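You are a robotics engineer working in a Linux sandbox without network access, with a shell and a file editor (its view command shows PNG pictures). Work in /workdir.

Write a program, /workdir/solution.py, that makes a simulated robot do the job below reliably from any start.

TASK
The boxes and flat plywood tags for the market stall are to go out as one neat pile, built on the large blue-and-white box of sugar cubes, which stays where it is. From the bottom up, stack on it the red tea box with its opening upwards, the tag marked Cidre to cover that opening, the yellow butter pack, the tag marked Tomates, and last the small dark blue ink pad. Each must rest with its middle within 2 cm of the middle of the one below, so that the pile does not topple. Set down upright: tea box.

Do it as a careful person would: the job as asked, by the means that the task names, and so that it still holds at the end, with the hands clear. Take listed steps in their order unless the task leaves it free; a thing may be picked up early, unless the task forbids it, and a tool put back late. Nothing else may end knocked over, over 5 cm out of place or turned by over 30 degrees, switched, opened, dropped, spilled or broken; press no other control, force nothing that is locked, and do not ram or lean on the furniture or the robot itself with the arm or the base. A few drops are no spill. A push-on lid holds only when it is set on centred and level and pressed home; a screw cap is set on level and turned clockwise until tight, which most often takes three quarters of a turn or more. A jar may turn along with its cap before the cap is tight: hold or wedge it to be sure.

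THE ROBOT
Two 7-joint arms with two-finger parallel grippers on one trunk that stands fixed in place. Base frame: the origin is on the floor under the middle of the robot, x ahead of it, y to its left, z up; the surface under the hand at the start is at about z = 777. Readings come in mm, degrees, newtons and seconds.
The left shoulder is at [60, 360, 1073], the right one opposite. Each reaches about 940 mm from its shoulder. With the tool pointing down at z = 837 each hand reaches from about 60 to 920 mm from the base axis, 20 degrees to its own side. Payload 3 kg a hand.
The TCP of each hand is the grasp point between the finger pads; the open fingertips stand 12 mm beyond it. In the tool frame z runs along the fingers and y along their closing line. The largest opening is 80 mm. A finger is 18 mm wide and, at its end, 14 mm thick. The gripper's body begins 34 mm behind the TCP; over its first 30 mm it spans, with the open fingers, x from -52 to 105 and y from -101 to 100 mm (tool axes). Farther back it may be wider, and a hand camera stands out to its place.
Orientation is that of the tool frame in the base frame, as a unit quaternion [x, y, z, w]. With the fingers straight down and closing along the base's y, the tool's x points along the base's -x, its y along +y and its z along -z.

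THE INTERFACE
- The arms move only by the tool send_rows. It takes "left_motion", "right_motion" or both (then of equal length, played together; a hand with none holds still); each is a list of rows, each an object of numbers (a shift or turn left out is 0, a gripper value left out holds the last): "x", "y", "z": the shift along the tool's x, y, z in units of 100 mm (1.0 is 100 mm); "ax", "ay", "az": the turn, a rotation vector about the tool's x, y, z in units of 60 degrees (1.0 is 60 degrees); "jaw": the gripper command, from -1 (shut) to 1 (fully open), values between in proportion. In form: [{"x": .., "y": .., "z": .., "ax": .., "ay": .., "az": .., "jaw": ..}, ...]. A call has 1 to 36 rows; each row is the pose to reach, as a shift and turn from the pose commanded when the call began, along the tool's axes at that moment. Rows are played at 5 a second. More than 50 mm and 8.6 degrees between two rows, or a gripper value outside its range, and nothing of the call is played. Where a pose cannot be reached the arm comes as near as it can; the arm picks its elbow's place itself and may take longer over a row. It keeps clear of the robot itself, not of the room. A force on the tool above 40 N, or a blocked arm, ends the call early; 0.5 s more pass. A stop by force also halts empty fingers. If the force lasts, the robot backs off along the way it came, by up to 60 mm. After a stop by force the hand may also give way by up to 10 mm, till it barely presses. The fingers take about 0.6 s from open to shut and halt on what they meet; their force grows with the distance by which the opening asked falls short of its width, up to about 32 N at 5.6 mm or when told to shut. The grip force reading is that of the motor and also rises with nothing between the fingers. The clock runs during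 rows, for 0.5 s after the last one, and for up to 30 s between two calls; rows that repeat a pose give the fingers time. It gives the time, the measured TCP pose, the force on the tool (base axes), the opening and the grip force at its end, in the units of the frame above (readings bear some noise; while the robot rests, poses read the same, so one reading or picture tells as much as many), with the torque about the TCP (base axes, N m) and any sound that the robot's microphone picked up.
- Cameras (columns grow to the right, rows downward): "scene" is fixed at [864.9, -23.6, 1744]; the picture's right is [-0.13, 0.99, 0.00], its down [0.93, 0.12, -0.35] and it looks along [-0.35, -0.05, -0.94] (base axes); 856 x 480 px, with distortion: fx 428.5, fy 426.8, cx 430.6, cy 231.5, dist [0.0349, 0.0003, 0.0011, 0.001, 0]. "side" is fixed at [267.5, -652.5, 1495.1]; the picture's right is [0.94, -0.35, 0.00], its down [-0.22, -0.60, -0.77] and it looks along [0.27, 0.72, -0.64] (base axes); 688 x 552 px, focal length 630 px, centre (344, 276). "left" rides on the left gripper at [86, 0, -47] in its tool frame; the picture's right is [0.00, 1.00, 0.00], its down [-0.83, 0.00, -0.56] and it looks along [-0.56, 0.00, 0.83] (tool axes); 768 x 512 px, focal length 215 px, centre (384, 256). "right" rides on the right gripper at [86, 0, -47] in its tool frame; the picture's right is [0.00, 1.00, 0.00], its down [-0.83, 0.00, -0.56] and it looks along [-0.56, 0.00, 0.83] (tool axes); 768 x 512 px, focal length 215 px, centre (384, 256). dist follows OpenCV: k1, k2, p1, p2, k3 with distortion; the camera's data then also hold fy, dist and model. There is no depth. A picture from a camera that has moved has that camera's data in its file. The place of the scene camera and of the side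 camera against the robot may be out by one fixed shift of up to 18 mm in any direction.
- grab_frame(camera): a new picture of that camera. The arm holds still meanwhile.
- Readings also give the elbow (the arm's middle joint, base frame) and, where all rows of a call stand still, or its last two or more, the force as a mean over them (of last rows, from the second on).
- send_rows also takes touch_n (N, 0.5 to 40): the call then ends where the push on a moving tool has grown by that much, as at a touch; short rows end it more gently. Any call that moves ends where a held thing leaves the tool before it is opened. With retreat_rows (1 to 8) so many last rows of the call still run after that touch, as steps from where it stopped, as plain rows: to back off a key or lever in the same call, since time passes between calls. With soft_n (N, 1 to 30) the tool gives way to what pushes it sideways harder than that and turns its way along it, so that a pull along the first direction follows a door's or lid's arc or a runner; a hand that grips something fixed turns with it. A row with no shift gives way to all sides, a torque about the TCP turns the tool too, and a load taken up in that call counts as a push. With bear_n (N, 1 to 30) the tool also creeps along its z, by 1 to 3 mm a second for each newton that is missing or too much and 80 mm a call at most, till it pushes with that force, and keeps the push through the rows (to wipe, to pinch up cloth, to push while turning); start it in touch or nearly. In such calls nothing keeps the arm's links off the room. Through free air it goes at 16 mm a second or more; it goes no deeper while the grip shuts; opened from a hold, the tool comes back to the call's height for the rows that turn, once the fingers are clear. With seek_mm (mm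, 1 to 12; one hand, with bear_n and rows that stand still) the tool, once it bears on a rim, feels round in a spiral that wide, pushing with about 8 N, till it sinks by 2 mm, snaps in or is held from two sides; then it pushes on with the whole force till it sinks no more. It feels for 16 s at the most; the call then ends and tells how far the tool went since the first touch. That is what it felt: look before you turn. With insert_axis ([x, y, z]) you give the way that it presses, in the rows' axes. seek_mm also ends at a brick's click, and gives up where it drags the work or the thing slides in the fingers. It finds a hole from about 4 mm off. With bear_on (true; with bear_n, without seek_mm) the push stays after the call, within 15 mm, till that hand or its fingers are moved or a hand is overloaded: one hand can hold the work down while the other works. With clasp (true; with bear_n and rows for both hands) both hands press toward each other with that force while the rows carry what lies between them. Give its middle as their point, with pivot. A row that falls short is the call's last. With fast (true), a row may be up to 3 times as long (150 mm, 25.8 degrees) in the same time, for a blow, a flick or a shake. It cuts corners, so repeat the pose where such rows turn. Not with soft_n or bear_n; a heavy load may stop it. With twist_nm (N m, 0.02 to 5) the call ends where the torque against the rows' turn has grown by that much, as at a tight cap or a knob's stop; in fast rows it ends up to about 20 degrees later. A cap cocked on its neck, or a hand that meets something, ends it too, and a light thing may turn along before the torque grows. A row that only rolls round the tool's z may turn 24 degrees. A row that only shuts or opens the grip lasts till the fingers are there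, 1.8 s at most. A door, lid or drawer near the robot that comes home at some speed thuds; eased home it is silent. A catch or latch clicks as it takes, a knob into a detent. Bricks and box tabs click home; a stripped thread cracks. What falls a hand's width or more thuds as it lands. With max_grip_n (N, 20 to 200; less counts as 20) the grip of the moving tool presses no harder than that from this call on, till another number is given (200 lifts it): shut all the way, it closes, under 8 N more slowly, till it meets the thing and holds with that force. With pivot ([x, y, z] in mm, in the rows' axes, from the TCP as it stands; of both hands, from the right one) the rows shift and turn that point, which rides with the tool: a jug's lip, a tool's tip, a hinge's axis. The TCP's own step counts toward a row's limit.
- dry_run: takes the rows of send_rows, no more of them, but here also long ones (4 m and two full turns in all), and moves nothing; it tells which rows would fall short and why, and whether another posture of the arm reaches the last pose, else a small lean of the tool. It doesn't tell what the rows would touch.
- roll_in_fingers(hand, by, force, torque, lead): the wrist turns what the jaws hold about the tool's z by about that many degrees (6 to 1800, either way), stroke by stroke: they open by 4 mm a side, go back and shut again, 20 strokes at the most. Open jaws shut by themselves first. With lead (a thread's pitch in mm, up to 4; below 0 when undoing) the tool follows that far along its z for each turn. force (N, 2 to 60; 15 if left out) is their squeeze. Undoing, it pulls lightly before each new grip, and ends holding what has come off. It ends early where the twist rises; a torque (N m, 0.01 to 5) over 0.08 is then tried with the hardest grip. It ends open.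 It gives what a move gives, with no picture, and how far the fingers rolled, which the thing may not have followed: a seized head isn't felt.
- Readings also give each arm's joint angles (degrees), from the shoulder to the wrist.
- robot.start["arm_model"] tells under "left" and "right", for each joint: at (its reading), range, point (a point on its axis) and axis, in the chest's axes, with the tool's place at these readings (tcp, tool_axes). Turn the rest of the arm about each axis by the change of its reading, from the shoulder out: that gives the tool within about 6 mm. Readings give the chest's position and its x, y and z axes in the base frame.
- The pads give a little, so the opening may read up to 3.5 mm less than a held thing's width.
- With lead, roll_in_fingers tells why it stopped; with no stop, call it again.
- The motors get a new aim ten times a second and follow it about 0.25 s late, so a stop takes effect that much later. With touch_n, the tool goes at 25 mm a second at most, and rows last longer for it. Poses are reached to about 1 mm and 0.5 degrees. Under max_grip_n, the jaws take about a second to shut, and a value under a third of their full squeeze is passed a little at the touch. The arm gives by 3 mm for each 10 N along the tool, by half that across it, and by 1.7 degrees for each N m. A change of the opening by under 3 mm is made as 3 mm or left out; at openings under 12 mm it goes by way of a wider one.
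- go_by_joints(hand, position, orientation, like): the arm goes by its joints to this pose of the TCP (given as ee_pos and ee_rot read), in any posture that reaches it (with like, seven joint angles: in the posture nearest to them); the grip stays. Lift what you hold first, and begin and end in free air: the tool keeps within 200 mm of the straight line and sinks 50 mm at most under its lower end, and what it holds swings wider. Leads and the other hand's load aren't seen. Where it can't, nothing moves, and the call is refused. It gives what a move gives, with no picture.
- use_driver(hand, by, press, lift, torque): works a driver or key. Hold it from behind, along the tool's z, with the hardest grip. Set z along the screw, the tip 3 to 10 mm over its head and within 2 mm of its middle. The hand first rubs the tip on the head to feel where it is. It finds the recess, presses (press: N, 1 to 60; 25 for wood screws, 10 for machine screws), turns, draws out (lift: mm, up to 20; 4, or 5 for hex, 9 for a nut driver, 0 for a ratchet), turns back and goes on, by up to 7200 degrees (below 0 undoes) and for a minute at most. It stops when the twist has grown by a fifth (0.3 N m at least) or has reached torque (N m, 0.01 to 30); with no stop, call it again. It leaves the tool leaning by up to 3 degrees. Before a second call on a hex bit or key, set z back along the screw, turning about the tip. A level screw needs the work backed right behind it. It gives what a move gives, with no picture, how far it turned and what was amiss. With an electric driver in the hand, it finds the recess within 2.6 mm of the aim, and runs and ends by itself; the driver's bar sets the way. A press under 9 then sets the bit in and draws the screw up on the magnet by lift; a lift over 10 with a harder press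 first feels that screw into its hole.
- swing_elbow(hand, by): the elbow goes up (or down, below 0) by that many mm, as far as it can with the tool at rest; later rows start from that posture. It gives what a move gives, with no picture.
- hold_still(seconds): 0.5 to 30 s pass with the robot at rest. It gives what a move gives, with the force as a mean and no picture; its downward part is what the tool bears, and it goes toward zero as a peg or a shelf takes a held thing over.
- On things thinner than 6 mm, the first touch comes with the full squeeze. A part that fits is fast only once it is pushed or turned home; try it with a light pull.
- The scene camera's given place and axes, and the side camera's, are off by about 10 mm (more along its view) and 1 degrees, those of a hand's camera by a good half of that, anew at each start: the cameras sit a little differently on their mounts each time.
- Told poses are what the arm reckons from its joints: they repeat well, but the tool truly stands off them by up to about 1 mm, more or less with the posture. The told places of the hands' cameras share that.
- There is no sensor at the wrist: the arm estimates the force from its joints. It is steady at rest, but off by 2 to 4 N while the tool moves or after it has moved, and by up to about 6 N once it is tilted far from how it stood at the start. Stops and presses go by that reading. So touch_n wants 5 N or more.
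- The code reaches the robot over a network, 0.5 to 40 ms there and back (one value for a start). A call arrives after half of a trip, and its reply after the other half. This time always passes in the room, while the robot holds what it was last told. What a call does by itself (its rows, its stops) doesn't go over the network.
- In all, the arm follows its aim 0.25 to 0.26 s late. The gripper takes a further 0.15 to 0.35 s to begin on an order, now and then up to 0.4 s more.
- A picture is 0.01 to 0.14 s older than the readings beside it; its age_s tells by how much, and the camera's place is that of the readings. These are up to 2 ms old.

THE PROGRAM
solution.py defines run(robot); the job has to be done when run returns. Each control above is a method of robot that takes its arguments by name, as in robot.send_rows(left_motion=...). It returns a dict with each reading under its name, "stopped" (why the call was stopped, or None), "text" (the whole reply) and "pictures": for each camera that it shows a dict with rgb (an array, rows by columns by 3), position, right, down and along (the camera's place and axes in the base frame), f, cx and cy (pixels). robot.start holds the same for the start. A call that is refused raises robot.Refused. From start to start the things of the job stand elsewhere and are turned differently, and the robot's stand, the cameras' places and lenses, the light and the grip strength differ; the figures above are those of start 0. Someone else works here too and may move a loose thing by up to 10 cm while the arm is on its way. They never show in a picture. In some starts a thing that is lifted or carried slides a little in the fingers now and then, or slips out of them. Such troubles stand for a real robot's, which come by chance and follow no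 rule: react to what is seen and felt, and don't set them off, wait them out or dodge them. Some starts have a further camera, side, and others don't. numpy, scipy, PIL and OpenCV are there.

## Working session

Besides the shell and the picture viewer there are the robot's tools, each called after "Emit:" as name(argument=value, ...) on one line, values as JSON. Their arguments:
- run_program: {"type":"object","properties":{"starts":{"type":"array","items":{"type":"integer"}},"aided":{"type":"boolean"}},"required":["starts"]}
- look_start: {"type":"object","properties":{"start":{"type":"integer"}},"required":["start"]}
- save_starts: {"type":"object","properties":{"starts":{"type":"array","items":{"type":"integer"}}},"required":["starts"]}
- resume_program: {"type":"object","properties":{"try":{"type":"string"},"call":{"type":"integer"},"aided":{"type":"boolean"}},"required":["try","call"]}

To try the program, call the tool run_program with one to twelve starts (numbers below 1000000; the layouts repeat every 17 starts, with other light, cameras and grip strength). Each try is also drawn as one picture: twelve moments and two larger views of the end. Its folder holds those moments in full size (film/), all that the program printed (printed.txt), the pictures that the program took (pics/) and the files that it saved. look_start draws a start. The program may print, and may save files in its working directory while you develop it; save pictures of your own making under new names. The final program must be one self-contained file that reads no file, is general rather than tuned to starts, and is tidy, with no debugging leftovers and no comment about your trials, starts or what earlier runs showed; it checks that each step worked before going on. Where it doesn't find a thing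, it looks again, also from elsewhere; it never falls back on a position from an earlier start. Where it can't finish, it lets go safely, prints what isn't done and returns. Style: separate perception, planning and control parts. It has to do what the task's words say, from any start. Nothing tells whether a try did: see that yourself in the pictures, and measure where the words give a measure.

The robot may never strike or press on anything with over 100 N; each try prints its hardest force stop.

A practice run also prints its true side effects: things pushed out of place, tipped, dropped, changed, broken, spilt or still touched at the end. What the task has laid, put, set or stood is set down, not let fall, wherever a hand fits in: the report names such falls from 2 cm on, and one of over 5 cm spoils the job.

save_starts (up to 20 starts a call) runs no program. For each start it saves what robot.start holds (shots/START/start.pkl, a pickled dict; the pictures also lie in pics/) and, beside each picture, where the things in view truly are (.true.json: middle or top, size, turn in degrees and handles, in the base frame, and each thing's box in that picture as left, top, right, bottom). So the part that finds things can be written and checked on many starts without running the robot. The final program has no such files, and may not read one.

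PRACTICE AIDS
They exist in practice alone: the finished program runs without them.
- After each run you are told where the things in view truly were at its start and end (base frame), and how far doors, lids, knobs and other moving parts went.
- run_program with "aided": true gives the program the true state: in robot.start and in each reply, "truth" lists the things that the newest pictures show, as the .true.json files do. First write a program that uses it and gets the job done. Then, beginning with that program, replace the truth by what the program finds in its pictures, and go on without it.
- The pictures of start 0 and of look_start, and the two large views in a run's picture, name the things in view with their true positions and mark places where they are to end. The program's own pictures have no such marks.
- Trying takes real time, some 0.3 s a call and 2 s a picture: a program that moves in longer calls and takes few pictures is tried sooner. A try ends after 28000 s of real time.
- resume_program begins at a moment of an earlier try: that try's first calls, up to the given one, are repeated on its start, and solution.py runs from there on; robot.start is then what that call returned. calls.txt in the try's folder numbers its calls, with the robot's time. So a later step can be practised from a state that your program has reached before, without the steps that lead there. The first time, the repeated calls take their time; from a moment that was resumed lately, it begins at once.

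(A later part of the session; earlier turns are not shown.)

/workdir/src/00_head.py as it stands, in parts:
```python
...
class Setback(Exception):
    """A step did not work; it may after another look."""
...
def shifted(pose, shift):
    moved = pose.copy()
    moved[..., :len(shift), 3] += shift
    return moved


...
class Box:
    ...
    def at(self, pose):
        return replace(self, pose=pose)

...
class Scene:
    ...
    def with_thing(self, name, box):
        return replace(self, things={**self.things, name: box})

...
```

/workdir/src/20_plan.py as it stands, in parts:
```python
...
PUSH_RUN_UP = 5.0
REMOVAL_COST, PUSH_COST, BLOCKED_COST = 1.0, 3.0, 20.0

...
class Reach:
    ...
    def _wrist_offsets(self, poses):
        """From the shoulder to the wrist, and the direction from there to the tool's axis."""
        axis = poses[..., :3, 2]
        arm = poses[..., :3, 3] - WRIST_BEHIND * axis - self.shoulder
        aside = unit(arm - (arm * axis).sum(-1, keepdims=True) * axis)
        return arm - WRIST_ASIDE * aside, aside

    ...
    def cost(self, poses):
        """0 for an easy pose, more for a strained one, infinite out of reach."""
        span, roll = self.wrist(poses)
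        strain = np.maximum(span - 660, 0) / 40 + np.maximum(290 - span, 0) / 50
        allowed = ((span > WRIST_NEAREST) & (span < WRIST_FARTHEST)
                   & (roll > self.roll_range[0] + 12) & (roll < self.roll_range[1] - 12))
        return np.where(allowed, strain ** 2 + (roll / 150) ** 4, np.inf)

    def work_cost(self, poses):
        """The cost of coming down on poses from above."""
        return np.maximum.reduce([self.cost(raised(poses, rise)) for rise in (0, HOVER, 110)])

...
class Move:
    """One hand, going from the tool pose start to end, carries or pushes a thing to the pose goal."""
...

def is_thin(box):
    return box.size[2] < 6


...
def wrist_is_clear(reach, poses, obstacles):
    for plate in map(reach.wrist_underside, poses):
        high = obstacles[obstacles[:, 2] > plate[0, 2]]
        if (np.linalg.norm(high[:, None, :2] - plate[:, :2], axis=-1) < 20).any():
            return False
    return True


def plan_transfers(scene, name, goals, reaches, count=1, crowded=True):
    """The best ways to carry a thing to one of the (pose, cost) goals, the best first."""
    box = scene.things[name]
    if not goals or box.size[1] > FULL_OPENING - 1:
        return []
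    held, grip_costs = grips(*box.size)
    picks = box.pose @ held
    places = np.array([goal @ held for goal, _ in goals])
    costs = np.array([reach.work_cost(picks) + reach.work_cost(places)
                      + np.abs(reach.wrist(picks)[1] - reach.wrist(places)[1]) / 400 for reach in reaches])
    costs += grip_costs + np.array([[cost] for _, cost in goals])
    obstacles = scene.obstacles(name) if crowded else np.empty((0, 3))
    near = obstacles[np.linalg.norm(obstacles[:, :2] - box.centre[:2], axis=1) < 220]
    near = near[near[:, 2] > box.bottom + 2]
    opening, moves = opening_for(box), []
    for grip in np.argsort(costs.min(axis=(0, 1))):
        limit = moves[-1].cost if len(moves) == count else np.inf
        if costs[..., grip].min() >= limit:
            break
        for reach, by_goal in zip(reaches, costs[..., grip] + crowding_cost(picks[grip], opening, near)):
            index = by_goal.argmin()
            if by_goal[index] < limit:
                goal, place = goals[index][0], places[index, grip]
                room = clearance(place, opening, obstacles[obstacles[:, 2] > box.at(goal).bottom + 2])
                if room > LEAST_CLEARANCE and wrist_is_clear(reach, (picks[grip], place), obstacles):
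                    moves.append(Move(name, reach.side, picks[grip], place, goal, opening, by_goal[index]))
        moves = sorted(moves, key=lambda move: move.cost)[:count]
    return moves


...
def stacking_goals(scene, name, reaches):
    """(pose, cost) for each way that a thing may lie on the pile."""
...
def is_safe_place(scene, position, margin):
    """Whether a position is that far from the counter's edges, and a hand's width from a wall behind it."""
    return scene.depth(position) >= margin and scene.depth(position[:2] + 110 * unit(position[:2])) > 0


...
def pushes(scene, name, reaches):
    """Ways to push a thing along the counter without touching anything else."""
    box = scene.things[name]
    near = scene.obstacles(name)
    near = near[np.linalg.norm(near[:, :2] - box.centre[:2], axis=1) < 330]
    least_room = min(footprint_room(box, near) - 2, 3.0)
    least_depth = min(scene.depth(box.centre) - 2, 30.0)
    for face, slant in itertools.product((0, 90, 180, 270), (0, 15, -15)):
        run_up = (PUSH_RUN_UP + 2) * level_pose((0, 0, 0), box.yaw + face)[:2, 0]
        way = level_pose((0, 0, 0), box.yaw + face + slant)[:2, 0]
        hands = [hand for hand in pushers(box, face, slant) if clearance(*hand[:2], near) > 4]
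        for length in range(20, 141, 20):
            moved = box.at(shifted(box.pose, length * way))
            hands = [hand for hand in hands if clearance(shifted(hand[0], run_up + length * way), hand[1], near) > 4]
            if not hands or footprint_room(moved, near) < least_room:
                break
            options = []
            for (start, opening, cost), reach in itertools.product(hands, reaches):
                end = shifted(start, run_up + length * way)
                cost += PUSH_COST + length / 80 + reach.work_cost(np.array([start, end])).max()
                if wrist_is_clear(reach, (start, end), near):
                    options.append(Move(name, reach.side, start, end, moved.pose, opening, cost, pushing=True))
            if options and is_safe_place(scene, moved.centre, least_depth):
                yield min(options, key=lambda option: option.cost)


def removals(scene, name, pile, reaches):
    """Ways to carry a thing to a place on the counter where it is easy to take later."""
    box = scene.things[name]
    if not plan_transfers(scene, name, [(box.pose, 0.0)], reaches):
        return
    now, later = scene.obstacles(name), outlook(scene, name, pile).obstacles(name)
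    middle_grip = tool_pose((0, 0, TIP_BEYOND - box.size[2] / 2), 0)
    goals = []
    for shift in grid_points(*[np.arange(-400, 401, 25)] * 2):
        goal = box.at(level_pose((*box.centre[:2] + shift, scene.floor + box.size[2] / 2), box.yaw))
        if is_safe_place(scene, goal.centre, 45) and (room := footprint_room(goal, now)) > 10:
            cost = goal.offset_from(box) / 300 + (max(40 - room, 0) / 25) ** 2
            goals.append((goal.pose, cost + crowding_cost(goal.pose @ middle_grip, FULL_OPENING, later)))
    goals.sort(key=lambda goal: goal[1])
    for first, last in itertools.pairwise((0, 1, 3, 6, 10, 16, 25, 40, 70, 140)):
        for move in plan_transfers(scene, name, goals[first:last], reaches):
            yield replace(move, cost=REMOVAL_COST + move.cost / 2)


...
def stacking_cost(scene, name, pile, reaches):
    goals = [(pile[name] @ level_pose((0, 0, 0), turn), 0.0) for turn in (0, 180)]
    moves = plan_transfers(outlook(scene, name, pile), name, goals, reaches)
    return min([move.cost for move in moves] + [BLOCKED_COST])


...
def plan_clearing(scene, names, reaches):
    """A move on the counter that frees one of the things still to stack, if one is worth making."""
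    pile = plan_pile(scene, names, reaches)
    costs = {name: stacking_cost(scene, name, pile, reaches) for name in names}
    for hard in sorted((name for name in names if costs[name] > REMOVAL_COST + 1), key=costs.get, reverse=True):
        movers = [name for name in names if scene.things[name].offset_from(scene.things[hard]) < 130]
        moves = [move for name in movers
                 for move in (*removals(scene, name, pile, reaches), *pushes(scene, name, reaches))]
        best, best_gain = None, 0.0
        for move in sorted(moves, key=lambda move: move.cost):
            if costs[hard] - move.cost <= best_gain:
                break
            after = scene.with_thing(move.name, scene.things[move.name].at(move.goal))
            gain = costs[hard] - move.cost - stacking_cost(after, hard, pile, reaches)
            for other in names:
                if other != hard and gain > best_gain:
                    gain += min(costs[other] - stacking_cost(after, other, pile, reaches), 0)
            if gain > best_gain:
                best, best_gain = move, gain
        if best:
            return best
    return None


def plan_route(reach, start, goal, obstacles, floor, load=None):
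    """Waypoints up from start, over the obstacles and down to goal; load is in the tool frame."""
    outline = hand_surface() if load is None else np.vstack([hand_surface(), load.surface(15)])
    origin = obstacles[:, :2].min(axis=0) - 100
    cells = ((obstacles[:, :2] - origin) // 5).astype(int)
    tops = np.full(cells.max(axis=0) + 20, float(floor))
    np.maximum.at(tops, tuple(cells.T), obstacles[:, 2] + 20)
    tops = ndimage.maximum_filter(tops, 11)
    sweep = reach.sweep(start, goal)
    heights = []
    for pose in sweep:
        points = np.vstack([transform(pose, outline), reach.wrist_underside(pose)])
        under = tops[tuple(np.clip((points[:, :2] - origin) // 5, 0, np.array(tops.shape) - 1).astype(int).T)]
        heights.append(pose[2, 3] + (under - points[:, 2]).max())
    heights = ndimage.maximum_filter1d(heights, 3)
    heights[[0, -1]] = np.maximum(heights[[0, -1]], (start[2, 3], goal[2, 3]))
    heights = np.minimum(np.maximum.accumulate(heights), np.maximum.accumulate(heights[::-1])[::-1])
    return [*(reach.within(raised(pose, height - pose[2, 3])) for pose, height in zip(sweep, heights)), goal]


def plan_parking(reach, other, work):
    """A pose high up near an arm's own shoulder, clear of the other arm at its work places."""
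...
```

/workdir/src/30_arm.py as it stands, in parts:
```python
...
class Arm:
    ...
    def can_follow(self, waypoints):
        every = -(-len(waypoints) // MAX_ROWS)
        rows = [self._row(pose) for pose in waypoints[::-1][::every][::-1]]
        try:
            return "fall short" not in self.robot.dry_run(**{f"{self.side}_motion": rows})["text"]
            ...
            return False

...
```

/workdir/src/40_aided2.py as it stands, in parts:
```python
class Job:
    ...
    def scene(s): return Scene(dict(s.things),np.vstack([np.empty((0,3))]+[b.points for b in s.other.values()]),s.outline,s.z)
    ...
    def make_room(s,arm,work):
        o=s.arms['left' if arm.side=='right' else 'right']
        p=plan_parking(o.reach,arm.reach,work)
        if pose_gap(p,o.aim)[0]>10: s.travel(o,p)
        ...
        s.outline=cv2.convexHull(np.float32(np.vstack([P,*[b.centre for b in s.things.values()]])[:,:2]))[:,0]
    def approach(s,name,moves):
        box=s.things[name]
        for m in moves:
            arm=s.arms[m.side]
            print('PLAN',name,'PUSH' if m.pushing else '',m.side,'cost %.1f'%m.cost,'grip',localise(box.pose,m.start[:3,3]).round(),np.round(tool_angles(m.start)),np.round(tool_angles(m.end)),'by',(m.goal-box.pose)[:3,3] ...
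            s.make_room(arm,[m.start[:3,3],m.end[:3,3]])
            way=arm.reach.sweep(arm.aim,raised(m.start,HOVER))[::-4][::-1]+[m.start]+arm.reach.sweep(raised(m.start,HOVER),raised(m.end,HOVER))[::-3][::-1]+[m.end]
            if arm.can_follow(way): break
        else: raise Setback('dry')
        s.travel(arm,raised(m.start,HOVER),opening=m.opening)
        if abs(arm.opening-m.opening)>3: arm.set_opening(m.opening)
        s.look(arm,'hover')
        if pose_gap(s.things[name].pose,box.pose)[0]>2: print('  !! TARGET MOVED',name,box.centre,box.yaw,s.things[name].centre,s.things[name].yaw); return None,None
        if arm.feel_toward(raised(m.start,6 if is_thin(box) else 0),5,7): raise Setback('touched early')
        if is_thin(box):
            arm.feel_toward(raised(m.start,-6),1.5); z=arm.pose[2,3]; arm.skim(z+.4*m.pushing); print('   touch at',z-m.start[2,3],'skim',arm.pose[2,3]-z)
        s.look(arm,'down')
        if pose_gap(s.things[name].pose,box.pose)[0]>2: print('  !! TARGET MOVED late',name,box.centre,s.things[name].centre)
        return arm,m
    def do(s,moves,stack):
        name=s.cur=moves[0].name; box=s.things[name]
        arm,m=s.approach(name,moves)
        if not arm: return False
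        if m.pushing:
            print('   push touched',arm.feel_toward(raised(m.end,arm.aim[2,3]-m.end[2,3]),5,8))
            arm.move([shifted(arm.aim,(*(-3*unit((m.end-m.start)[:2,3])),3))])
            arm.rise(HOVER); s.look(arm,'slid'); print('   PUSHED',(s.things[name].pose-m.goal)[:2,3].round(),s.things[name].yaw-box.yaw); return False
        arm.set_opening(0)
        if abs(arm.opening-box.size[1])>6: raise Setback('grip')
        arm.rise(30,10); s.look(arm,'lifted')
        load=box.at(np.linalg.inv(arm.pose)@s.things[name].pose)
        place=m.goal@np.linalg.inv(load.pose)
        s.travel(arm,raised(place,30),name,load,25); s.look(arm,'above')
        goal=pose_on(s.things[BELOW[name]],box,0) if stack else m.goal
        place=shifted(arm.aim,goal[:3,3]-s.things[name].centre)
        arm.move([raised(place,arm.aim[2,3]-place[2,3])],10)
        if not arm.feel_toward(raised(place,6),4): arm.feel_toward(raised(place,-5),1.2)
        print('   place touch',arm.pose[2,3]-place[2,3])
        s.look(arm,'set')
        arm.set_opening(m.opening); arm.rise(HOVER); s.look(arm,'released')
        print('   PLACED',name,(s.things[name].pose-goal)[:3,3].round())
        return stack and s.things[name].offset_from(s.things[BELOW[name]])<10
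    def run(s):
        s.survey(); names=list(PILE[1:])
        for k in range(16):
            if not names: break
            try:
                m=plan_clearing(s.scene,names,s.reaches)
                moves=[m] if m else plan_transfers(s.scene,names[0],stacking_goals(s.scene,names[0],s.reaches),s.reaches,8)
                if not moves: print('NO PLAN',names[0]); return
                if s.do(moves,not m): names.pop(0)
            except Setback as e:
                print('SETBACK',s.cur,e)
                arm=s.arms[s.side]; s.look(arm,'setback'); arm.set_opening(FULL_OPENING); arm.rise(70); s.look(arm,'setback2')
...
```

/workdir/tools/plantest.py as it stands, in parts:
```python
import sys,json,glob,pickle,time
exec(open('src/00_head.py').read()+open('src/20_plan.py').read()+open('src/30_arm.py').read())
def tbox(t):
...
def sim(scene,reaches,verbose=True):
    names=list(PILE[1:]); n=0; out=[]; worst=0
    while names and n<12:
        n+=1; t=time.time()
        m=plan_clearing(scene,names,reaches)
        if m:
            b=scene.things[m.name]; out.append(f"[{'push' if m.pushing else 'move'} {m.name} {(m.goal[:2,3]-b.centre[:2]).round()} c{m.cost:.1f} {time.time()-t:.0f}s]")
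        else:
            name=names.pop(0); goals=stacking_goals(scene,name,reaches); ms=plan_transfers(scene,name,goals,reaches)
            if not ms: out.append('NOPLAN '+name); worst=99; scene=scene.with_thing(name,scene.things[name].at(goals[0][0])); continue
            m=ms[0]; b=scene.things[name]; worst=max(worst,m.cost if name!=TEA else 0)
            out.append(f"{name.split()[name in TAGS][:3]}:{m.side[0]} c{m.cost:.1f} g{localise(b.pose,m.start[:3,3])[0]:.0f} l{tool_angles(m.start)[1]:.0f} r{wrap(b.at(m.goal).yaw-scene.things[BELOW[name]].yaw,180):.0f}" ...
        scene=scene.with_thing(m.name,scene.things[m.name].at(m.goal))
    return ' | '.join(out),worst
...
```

View /workdir/viz/m.png

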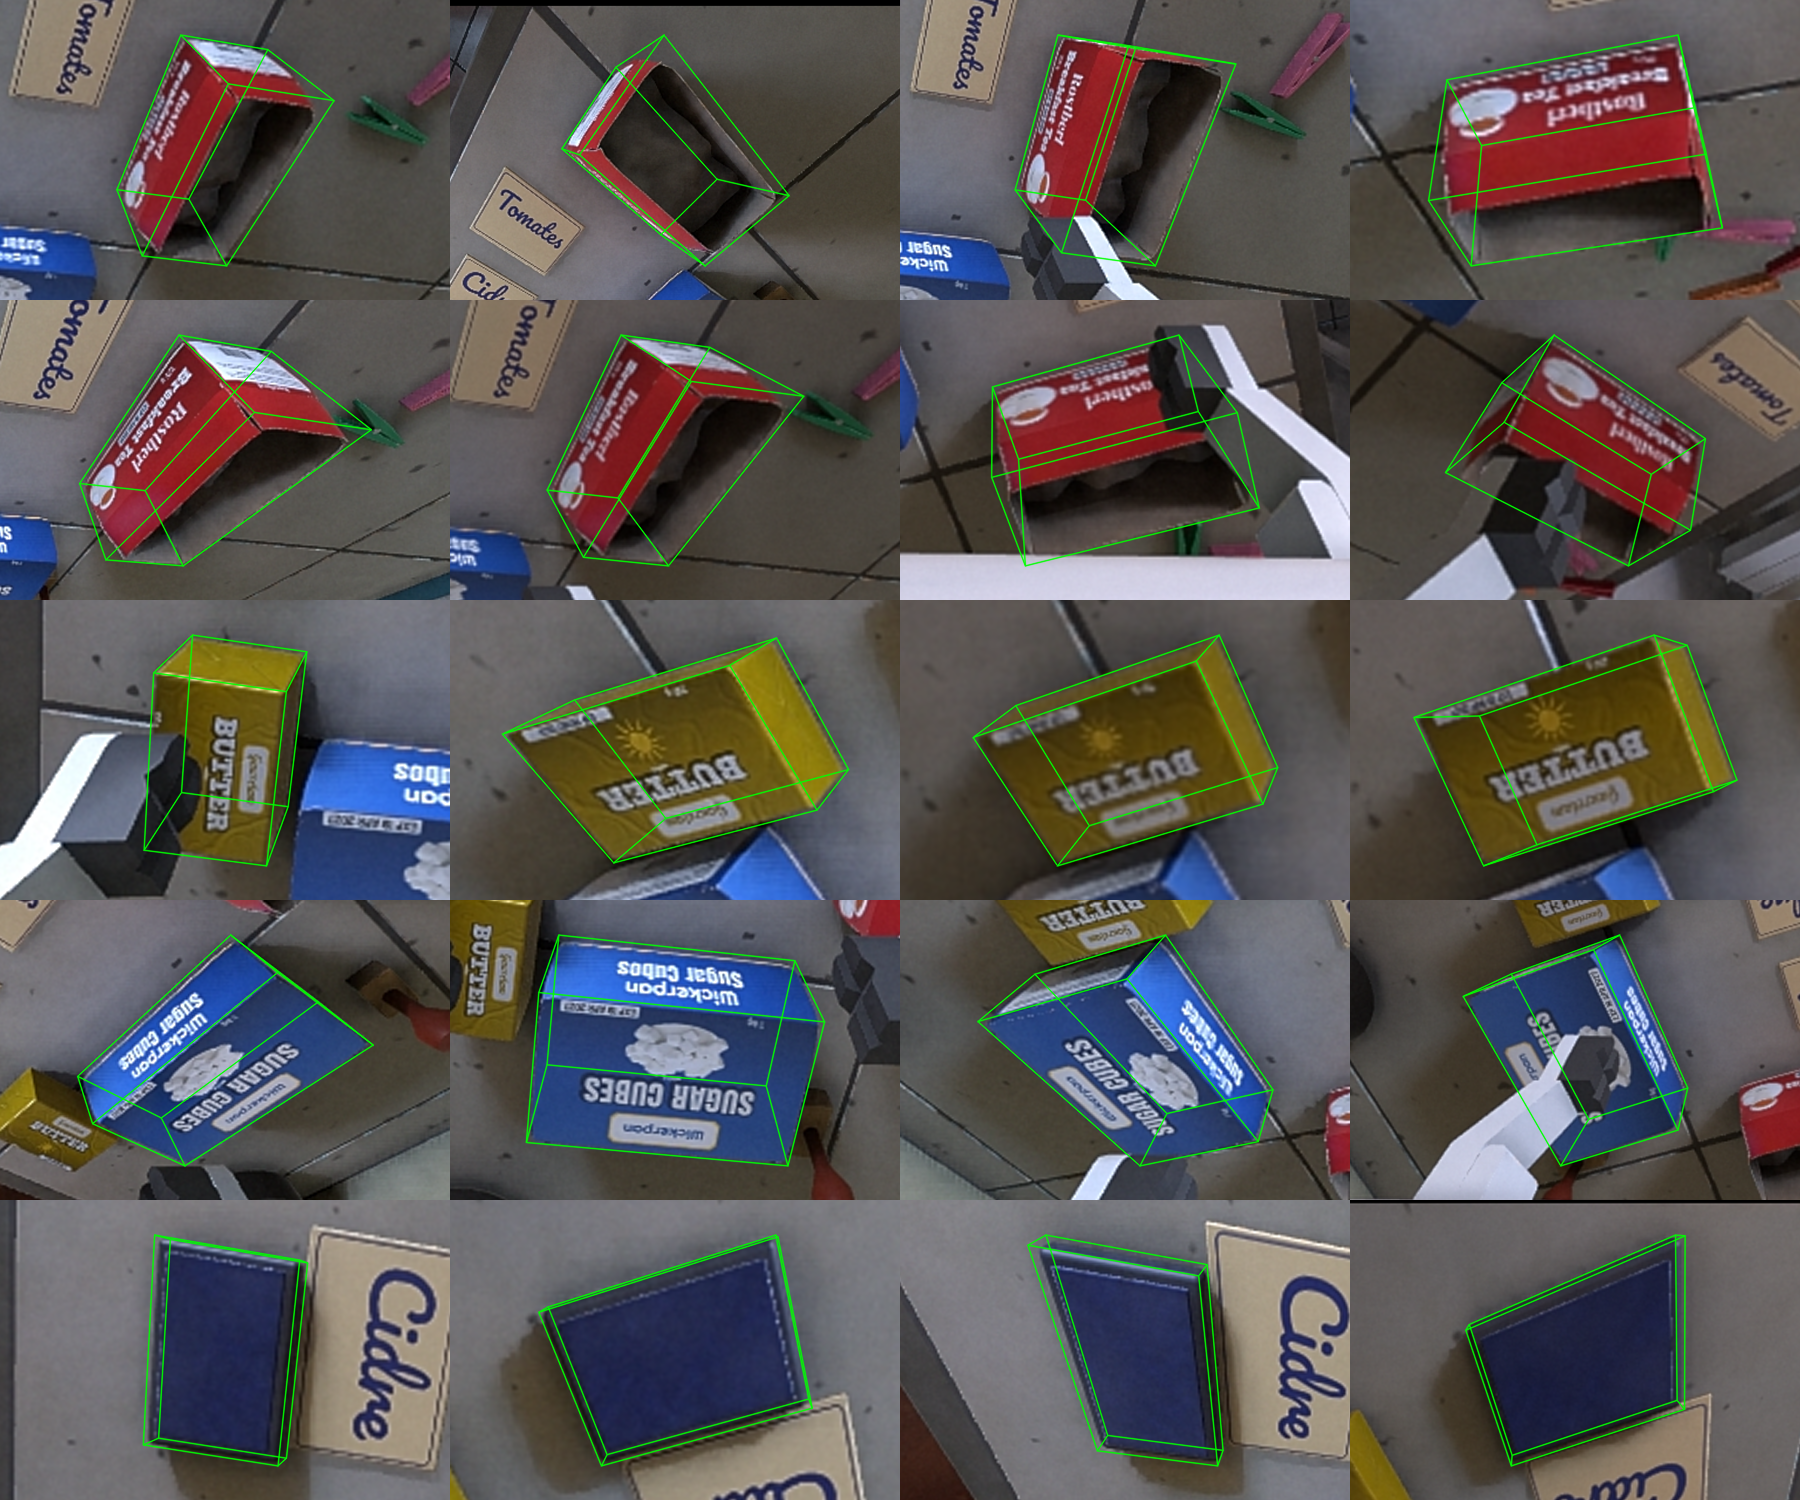

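```bash
cd /workdir && python3 - <<'EOF'
p=open('src/20_plan.py').read()
p=p.replace('''        strain = np.maximum(span - 660, 0) / 40 + np.maximum(290 - span, 0) / 50
''','''        from_other_shoulder = np.linalg.norm(self._wrist_offsets(poses)[0] + self.shoulder * (0, 2, 0), axis=-1)
        strain = (np.maximum(span - 660, 0) / 40 + np.maximum(290 - span, 0) / 50
                  + np.maximum(310 - from_other_shoulder, 0) / 50)
''')
p=p.replace('''            options = []
            for (start, opening, cost), reach in itertools.product(hands, reaches):
                end = shifted(start, run_up + length * way)
                cost += PUSH_COST + length / 80 + reach.work_cost(np.array([start, end])).max()
                if wrist_is_clear(reach, (start, end), near):
                    options.append(Move(name, reach.side, start, end, moved.pose, opening, cost, pushing=True))
            if options and is_safe_place(scene, moved.centre, least_depth):
                yield min(options, key=lambda option: option.cost)
''','''            for reach in reaches if is_safe_place(scene, moved.centre, least_depth) else ():
                moves = []
                for start, opening, cost in hands:
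                    end = shifted(start, run_up + length * way)
                    cost += PUSH_COST + length / 80 + reach.work_cost(np.array([start, end])).max()
                    if wrist_is_clear(reach, (start, end), near):
                        moves.append(Move(name, reach.side, start, end, moved.pose, opening, cost, pushing=True))
                yield from cheapest(moves, 1)
''')
p=p.replace("        moves = sorted(moves, key=lambda move: move.cost)[:count]\n","        moves = cheapest(moves, count)\n")
p=p.replace('''def is_thin(''','''def cheapest(moves, count=None):
    return sorted((move for move in moves if np.isfinite(move.cost)), key=lambda move: move.cost)[:count]


def is_thin(''')
p=p.replace('''        for move in plan_transfers(scene, name, goals[first:last], reaches):
            yield replace(move, cost=REMOVAL_COST + move.cost / 2)
''','''        for reach in reaches:
            for move in plan_transfers(scene, name, goals[first:last], [reach]):
                yield replace(move, cost=REMOVAL_COST + move.cost / 2)
''')
a=p.index('        best, best_gain = None, 0.0'); b=p.index('def plan_route')
p=p[:a]+'''        best = {}
        for move in cheapest(moves):
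            limit = best[move.side].cost if move.side in best else costs[hard]
            after, cost = scene.with_thing(move.name, scene.things[move.name].at(move.goal)), move.cost
            for name in sorted(names, key=lambda name: name != hard):
                if cost < limit:
                    cost += max(stacking_cost(after, name, pile, reaches) - costs[name] * (name != hard), 0)
            if cost < limit:
                best[move.side] = replace(move, cost=cost)
        yield from cheapest(best.values())


'''+p[b:]
p=p.replace('"""A move on the counter that frees one of the things still to stack, if one is worth making."""','"""Moves on the counter that are worth making to free the things still to stack."""')
p=p.replace("PUSH_COST, BLOCKED_COST = 1.0, 3.0,","PUSH_COST, BLOCKED_COST = 1.3, 2.0,")
open('src/20_plan.py','w').write(p)
s=open('src/40_aided2.py').read()
s=s.replace("p=plan_parking(o.reach,arm.reach,work)","p=plan_parking(o.reach,arm.reach,[*work,arm.aim[:3,3]])")
s=s.replace("if abs(arm.opening-box.size[1])>6:","if not -9<arm.opening-box.size[1]<4:")
s=s.replace('''                m=plan_clearing(s.scene,names,s.reaches)
                moves=[m] if m else plan_transfers(s.scene,names[0],stacking_goals(s.scene,names[0],s.reaches),s.reaches,8)
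                if not moves: print('NO PLAN',names[0]); return
                if s.do(moves,not m): names.pop(0)
''','''                m=s.choose(plan_clearing(s.scene,names,s.reaches)); stack=not m
                m=m or s.choose(plan_transfers(s.scene,names[0],stacking_goals(s.scene,names[0],s.reaches),s.reaches,8))
                if not m: print('NO PLAN',names[0]); return
                if s.do(m,stack): names.pop(0)
''')
s=s.replace('''    def approach(s,name,moves):
        box=s.things[name]
        for m in moves:
            arm=s.arms[m.side]
''','''    def choose(s,moves):
        for m in moves:
            arm=s.arms[m.side]; name=m.name; box=s.things[name]
''').replace('''            if arm.can_follow(way): break
        else: raise Setback('dry')
''','''            if arm.can_follow(way): return m
    def approach(s,name,m):
        box=s.things[name]; arm=s.arms[m.side]
''').replace('''    def do(s,moves,stack):
        name=s.cur=moves[0].name; box=s.things[name]
        arm,m=s.approach(name,moves)''','''    def do(s,m,stack):
        name=s.cur=m.name; box=s.things[name]
        arm,m=s.approach(name,m)''')
open('src/40_aided2.py','w').write(s)
t=open('tools/plantest.py').read().replace("m=plan_clearing(scene,names,reaches)","m=next(plan_clearing(scene,names,reaches),None)")
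open('tools/plantest.py','w').write(t)
EOF
python3 tools/plantest.py | grep -F '['; cat src/00_head.py src/10_see.py src/20_plan.py src/30_arm.py src/35_spy.py src/40_aided2.py > solution.py
```

```text
1 [move ink pad [125. 100.] c4.8 2s] | tea:l c8.6 g-45 l8 r0 | Cid:l c1.9 g8 l0 r0 | but:l c1.1 g0 l-16 r0 | Tom:l c1.4 g8 l0 r0 | ink:l c0.7 g0 l-8 r0
4 [move tea box [ -75. -100.] c4.4 1s] | tea:l c4.2 g0 l0 r0 | Cid:l c1.9 g8 l-6 r0 | but:l c0.3 g0 l0 r0 | Tom:l c0.3 g0 l0 r0 | ink:l c1.3 g7 l-16 r0
5 [push tag Tomates [ 28. -29.] c3.6 2s] | [move tea box [-200. -200.] c4.3 1s] | tea:r c0.8 g0 l0 r0 | Cid:r c0.8 g-16 l0 r0 | but:r c0.1 g0 l0 r0 | Tom:r c0.6 g-8 l0 r0 | ink:r c0.2 g0 l0 r0
6 [push ink pad [ 30. -27.] c4.2 3s] | [push butter pack [-15.  13.] c5.8 1s] | tea:l c12.8 g-22 l24 r-45 | Cid:r c1.7 g-16 l0 r0 | but:r c2.6 g-24 l16 r0 | Tom:r c1.6 g-8 l6 r0 | ink:r c0.9 g-7 l8 r0
10 [push tag Tomates [-100.    5.] c3.3 1s] | tea:l c1.8 g0 l0 r-0 | Cid:l c1.2 g8 l0 r0 | but:l c0.2 g0 l0 r0 | Tom:l c0.1 g0 l0 r0 | ink:l c0.2 g0 l0 r0
12 [push tag Cidre [119.  13.] c4.8 2s] | [move butter pack [-50. 325.] c2.2 1s] | tea:l c6.2 g0 l0 r0 | Cid:l c0.3 g0 l0 r0 | [move ink pad [125. -50.] c2.8 1s] | but:l c0.0 g0 l0 r0 | Tom:l c1.7 g8 l-6 r0 | ink:l c0.4 g0 l-8 r0
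```

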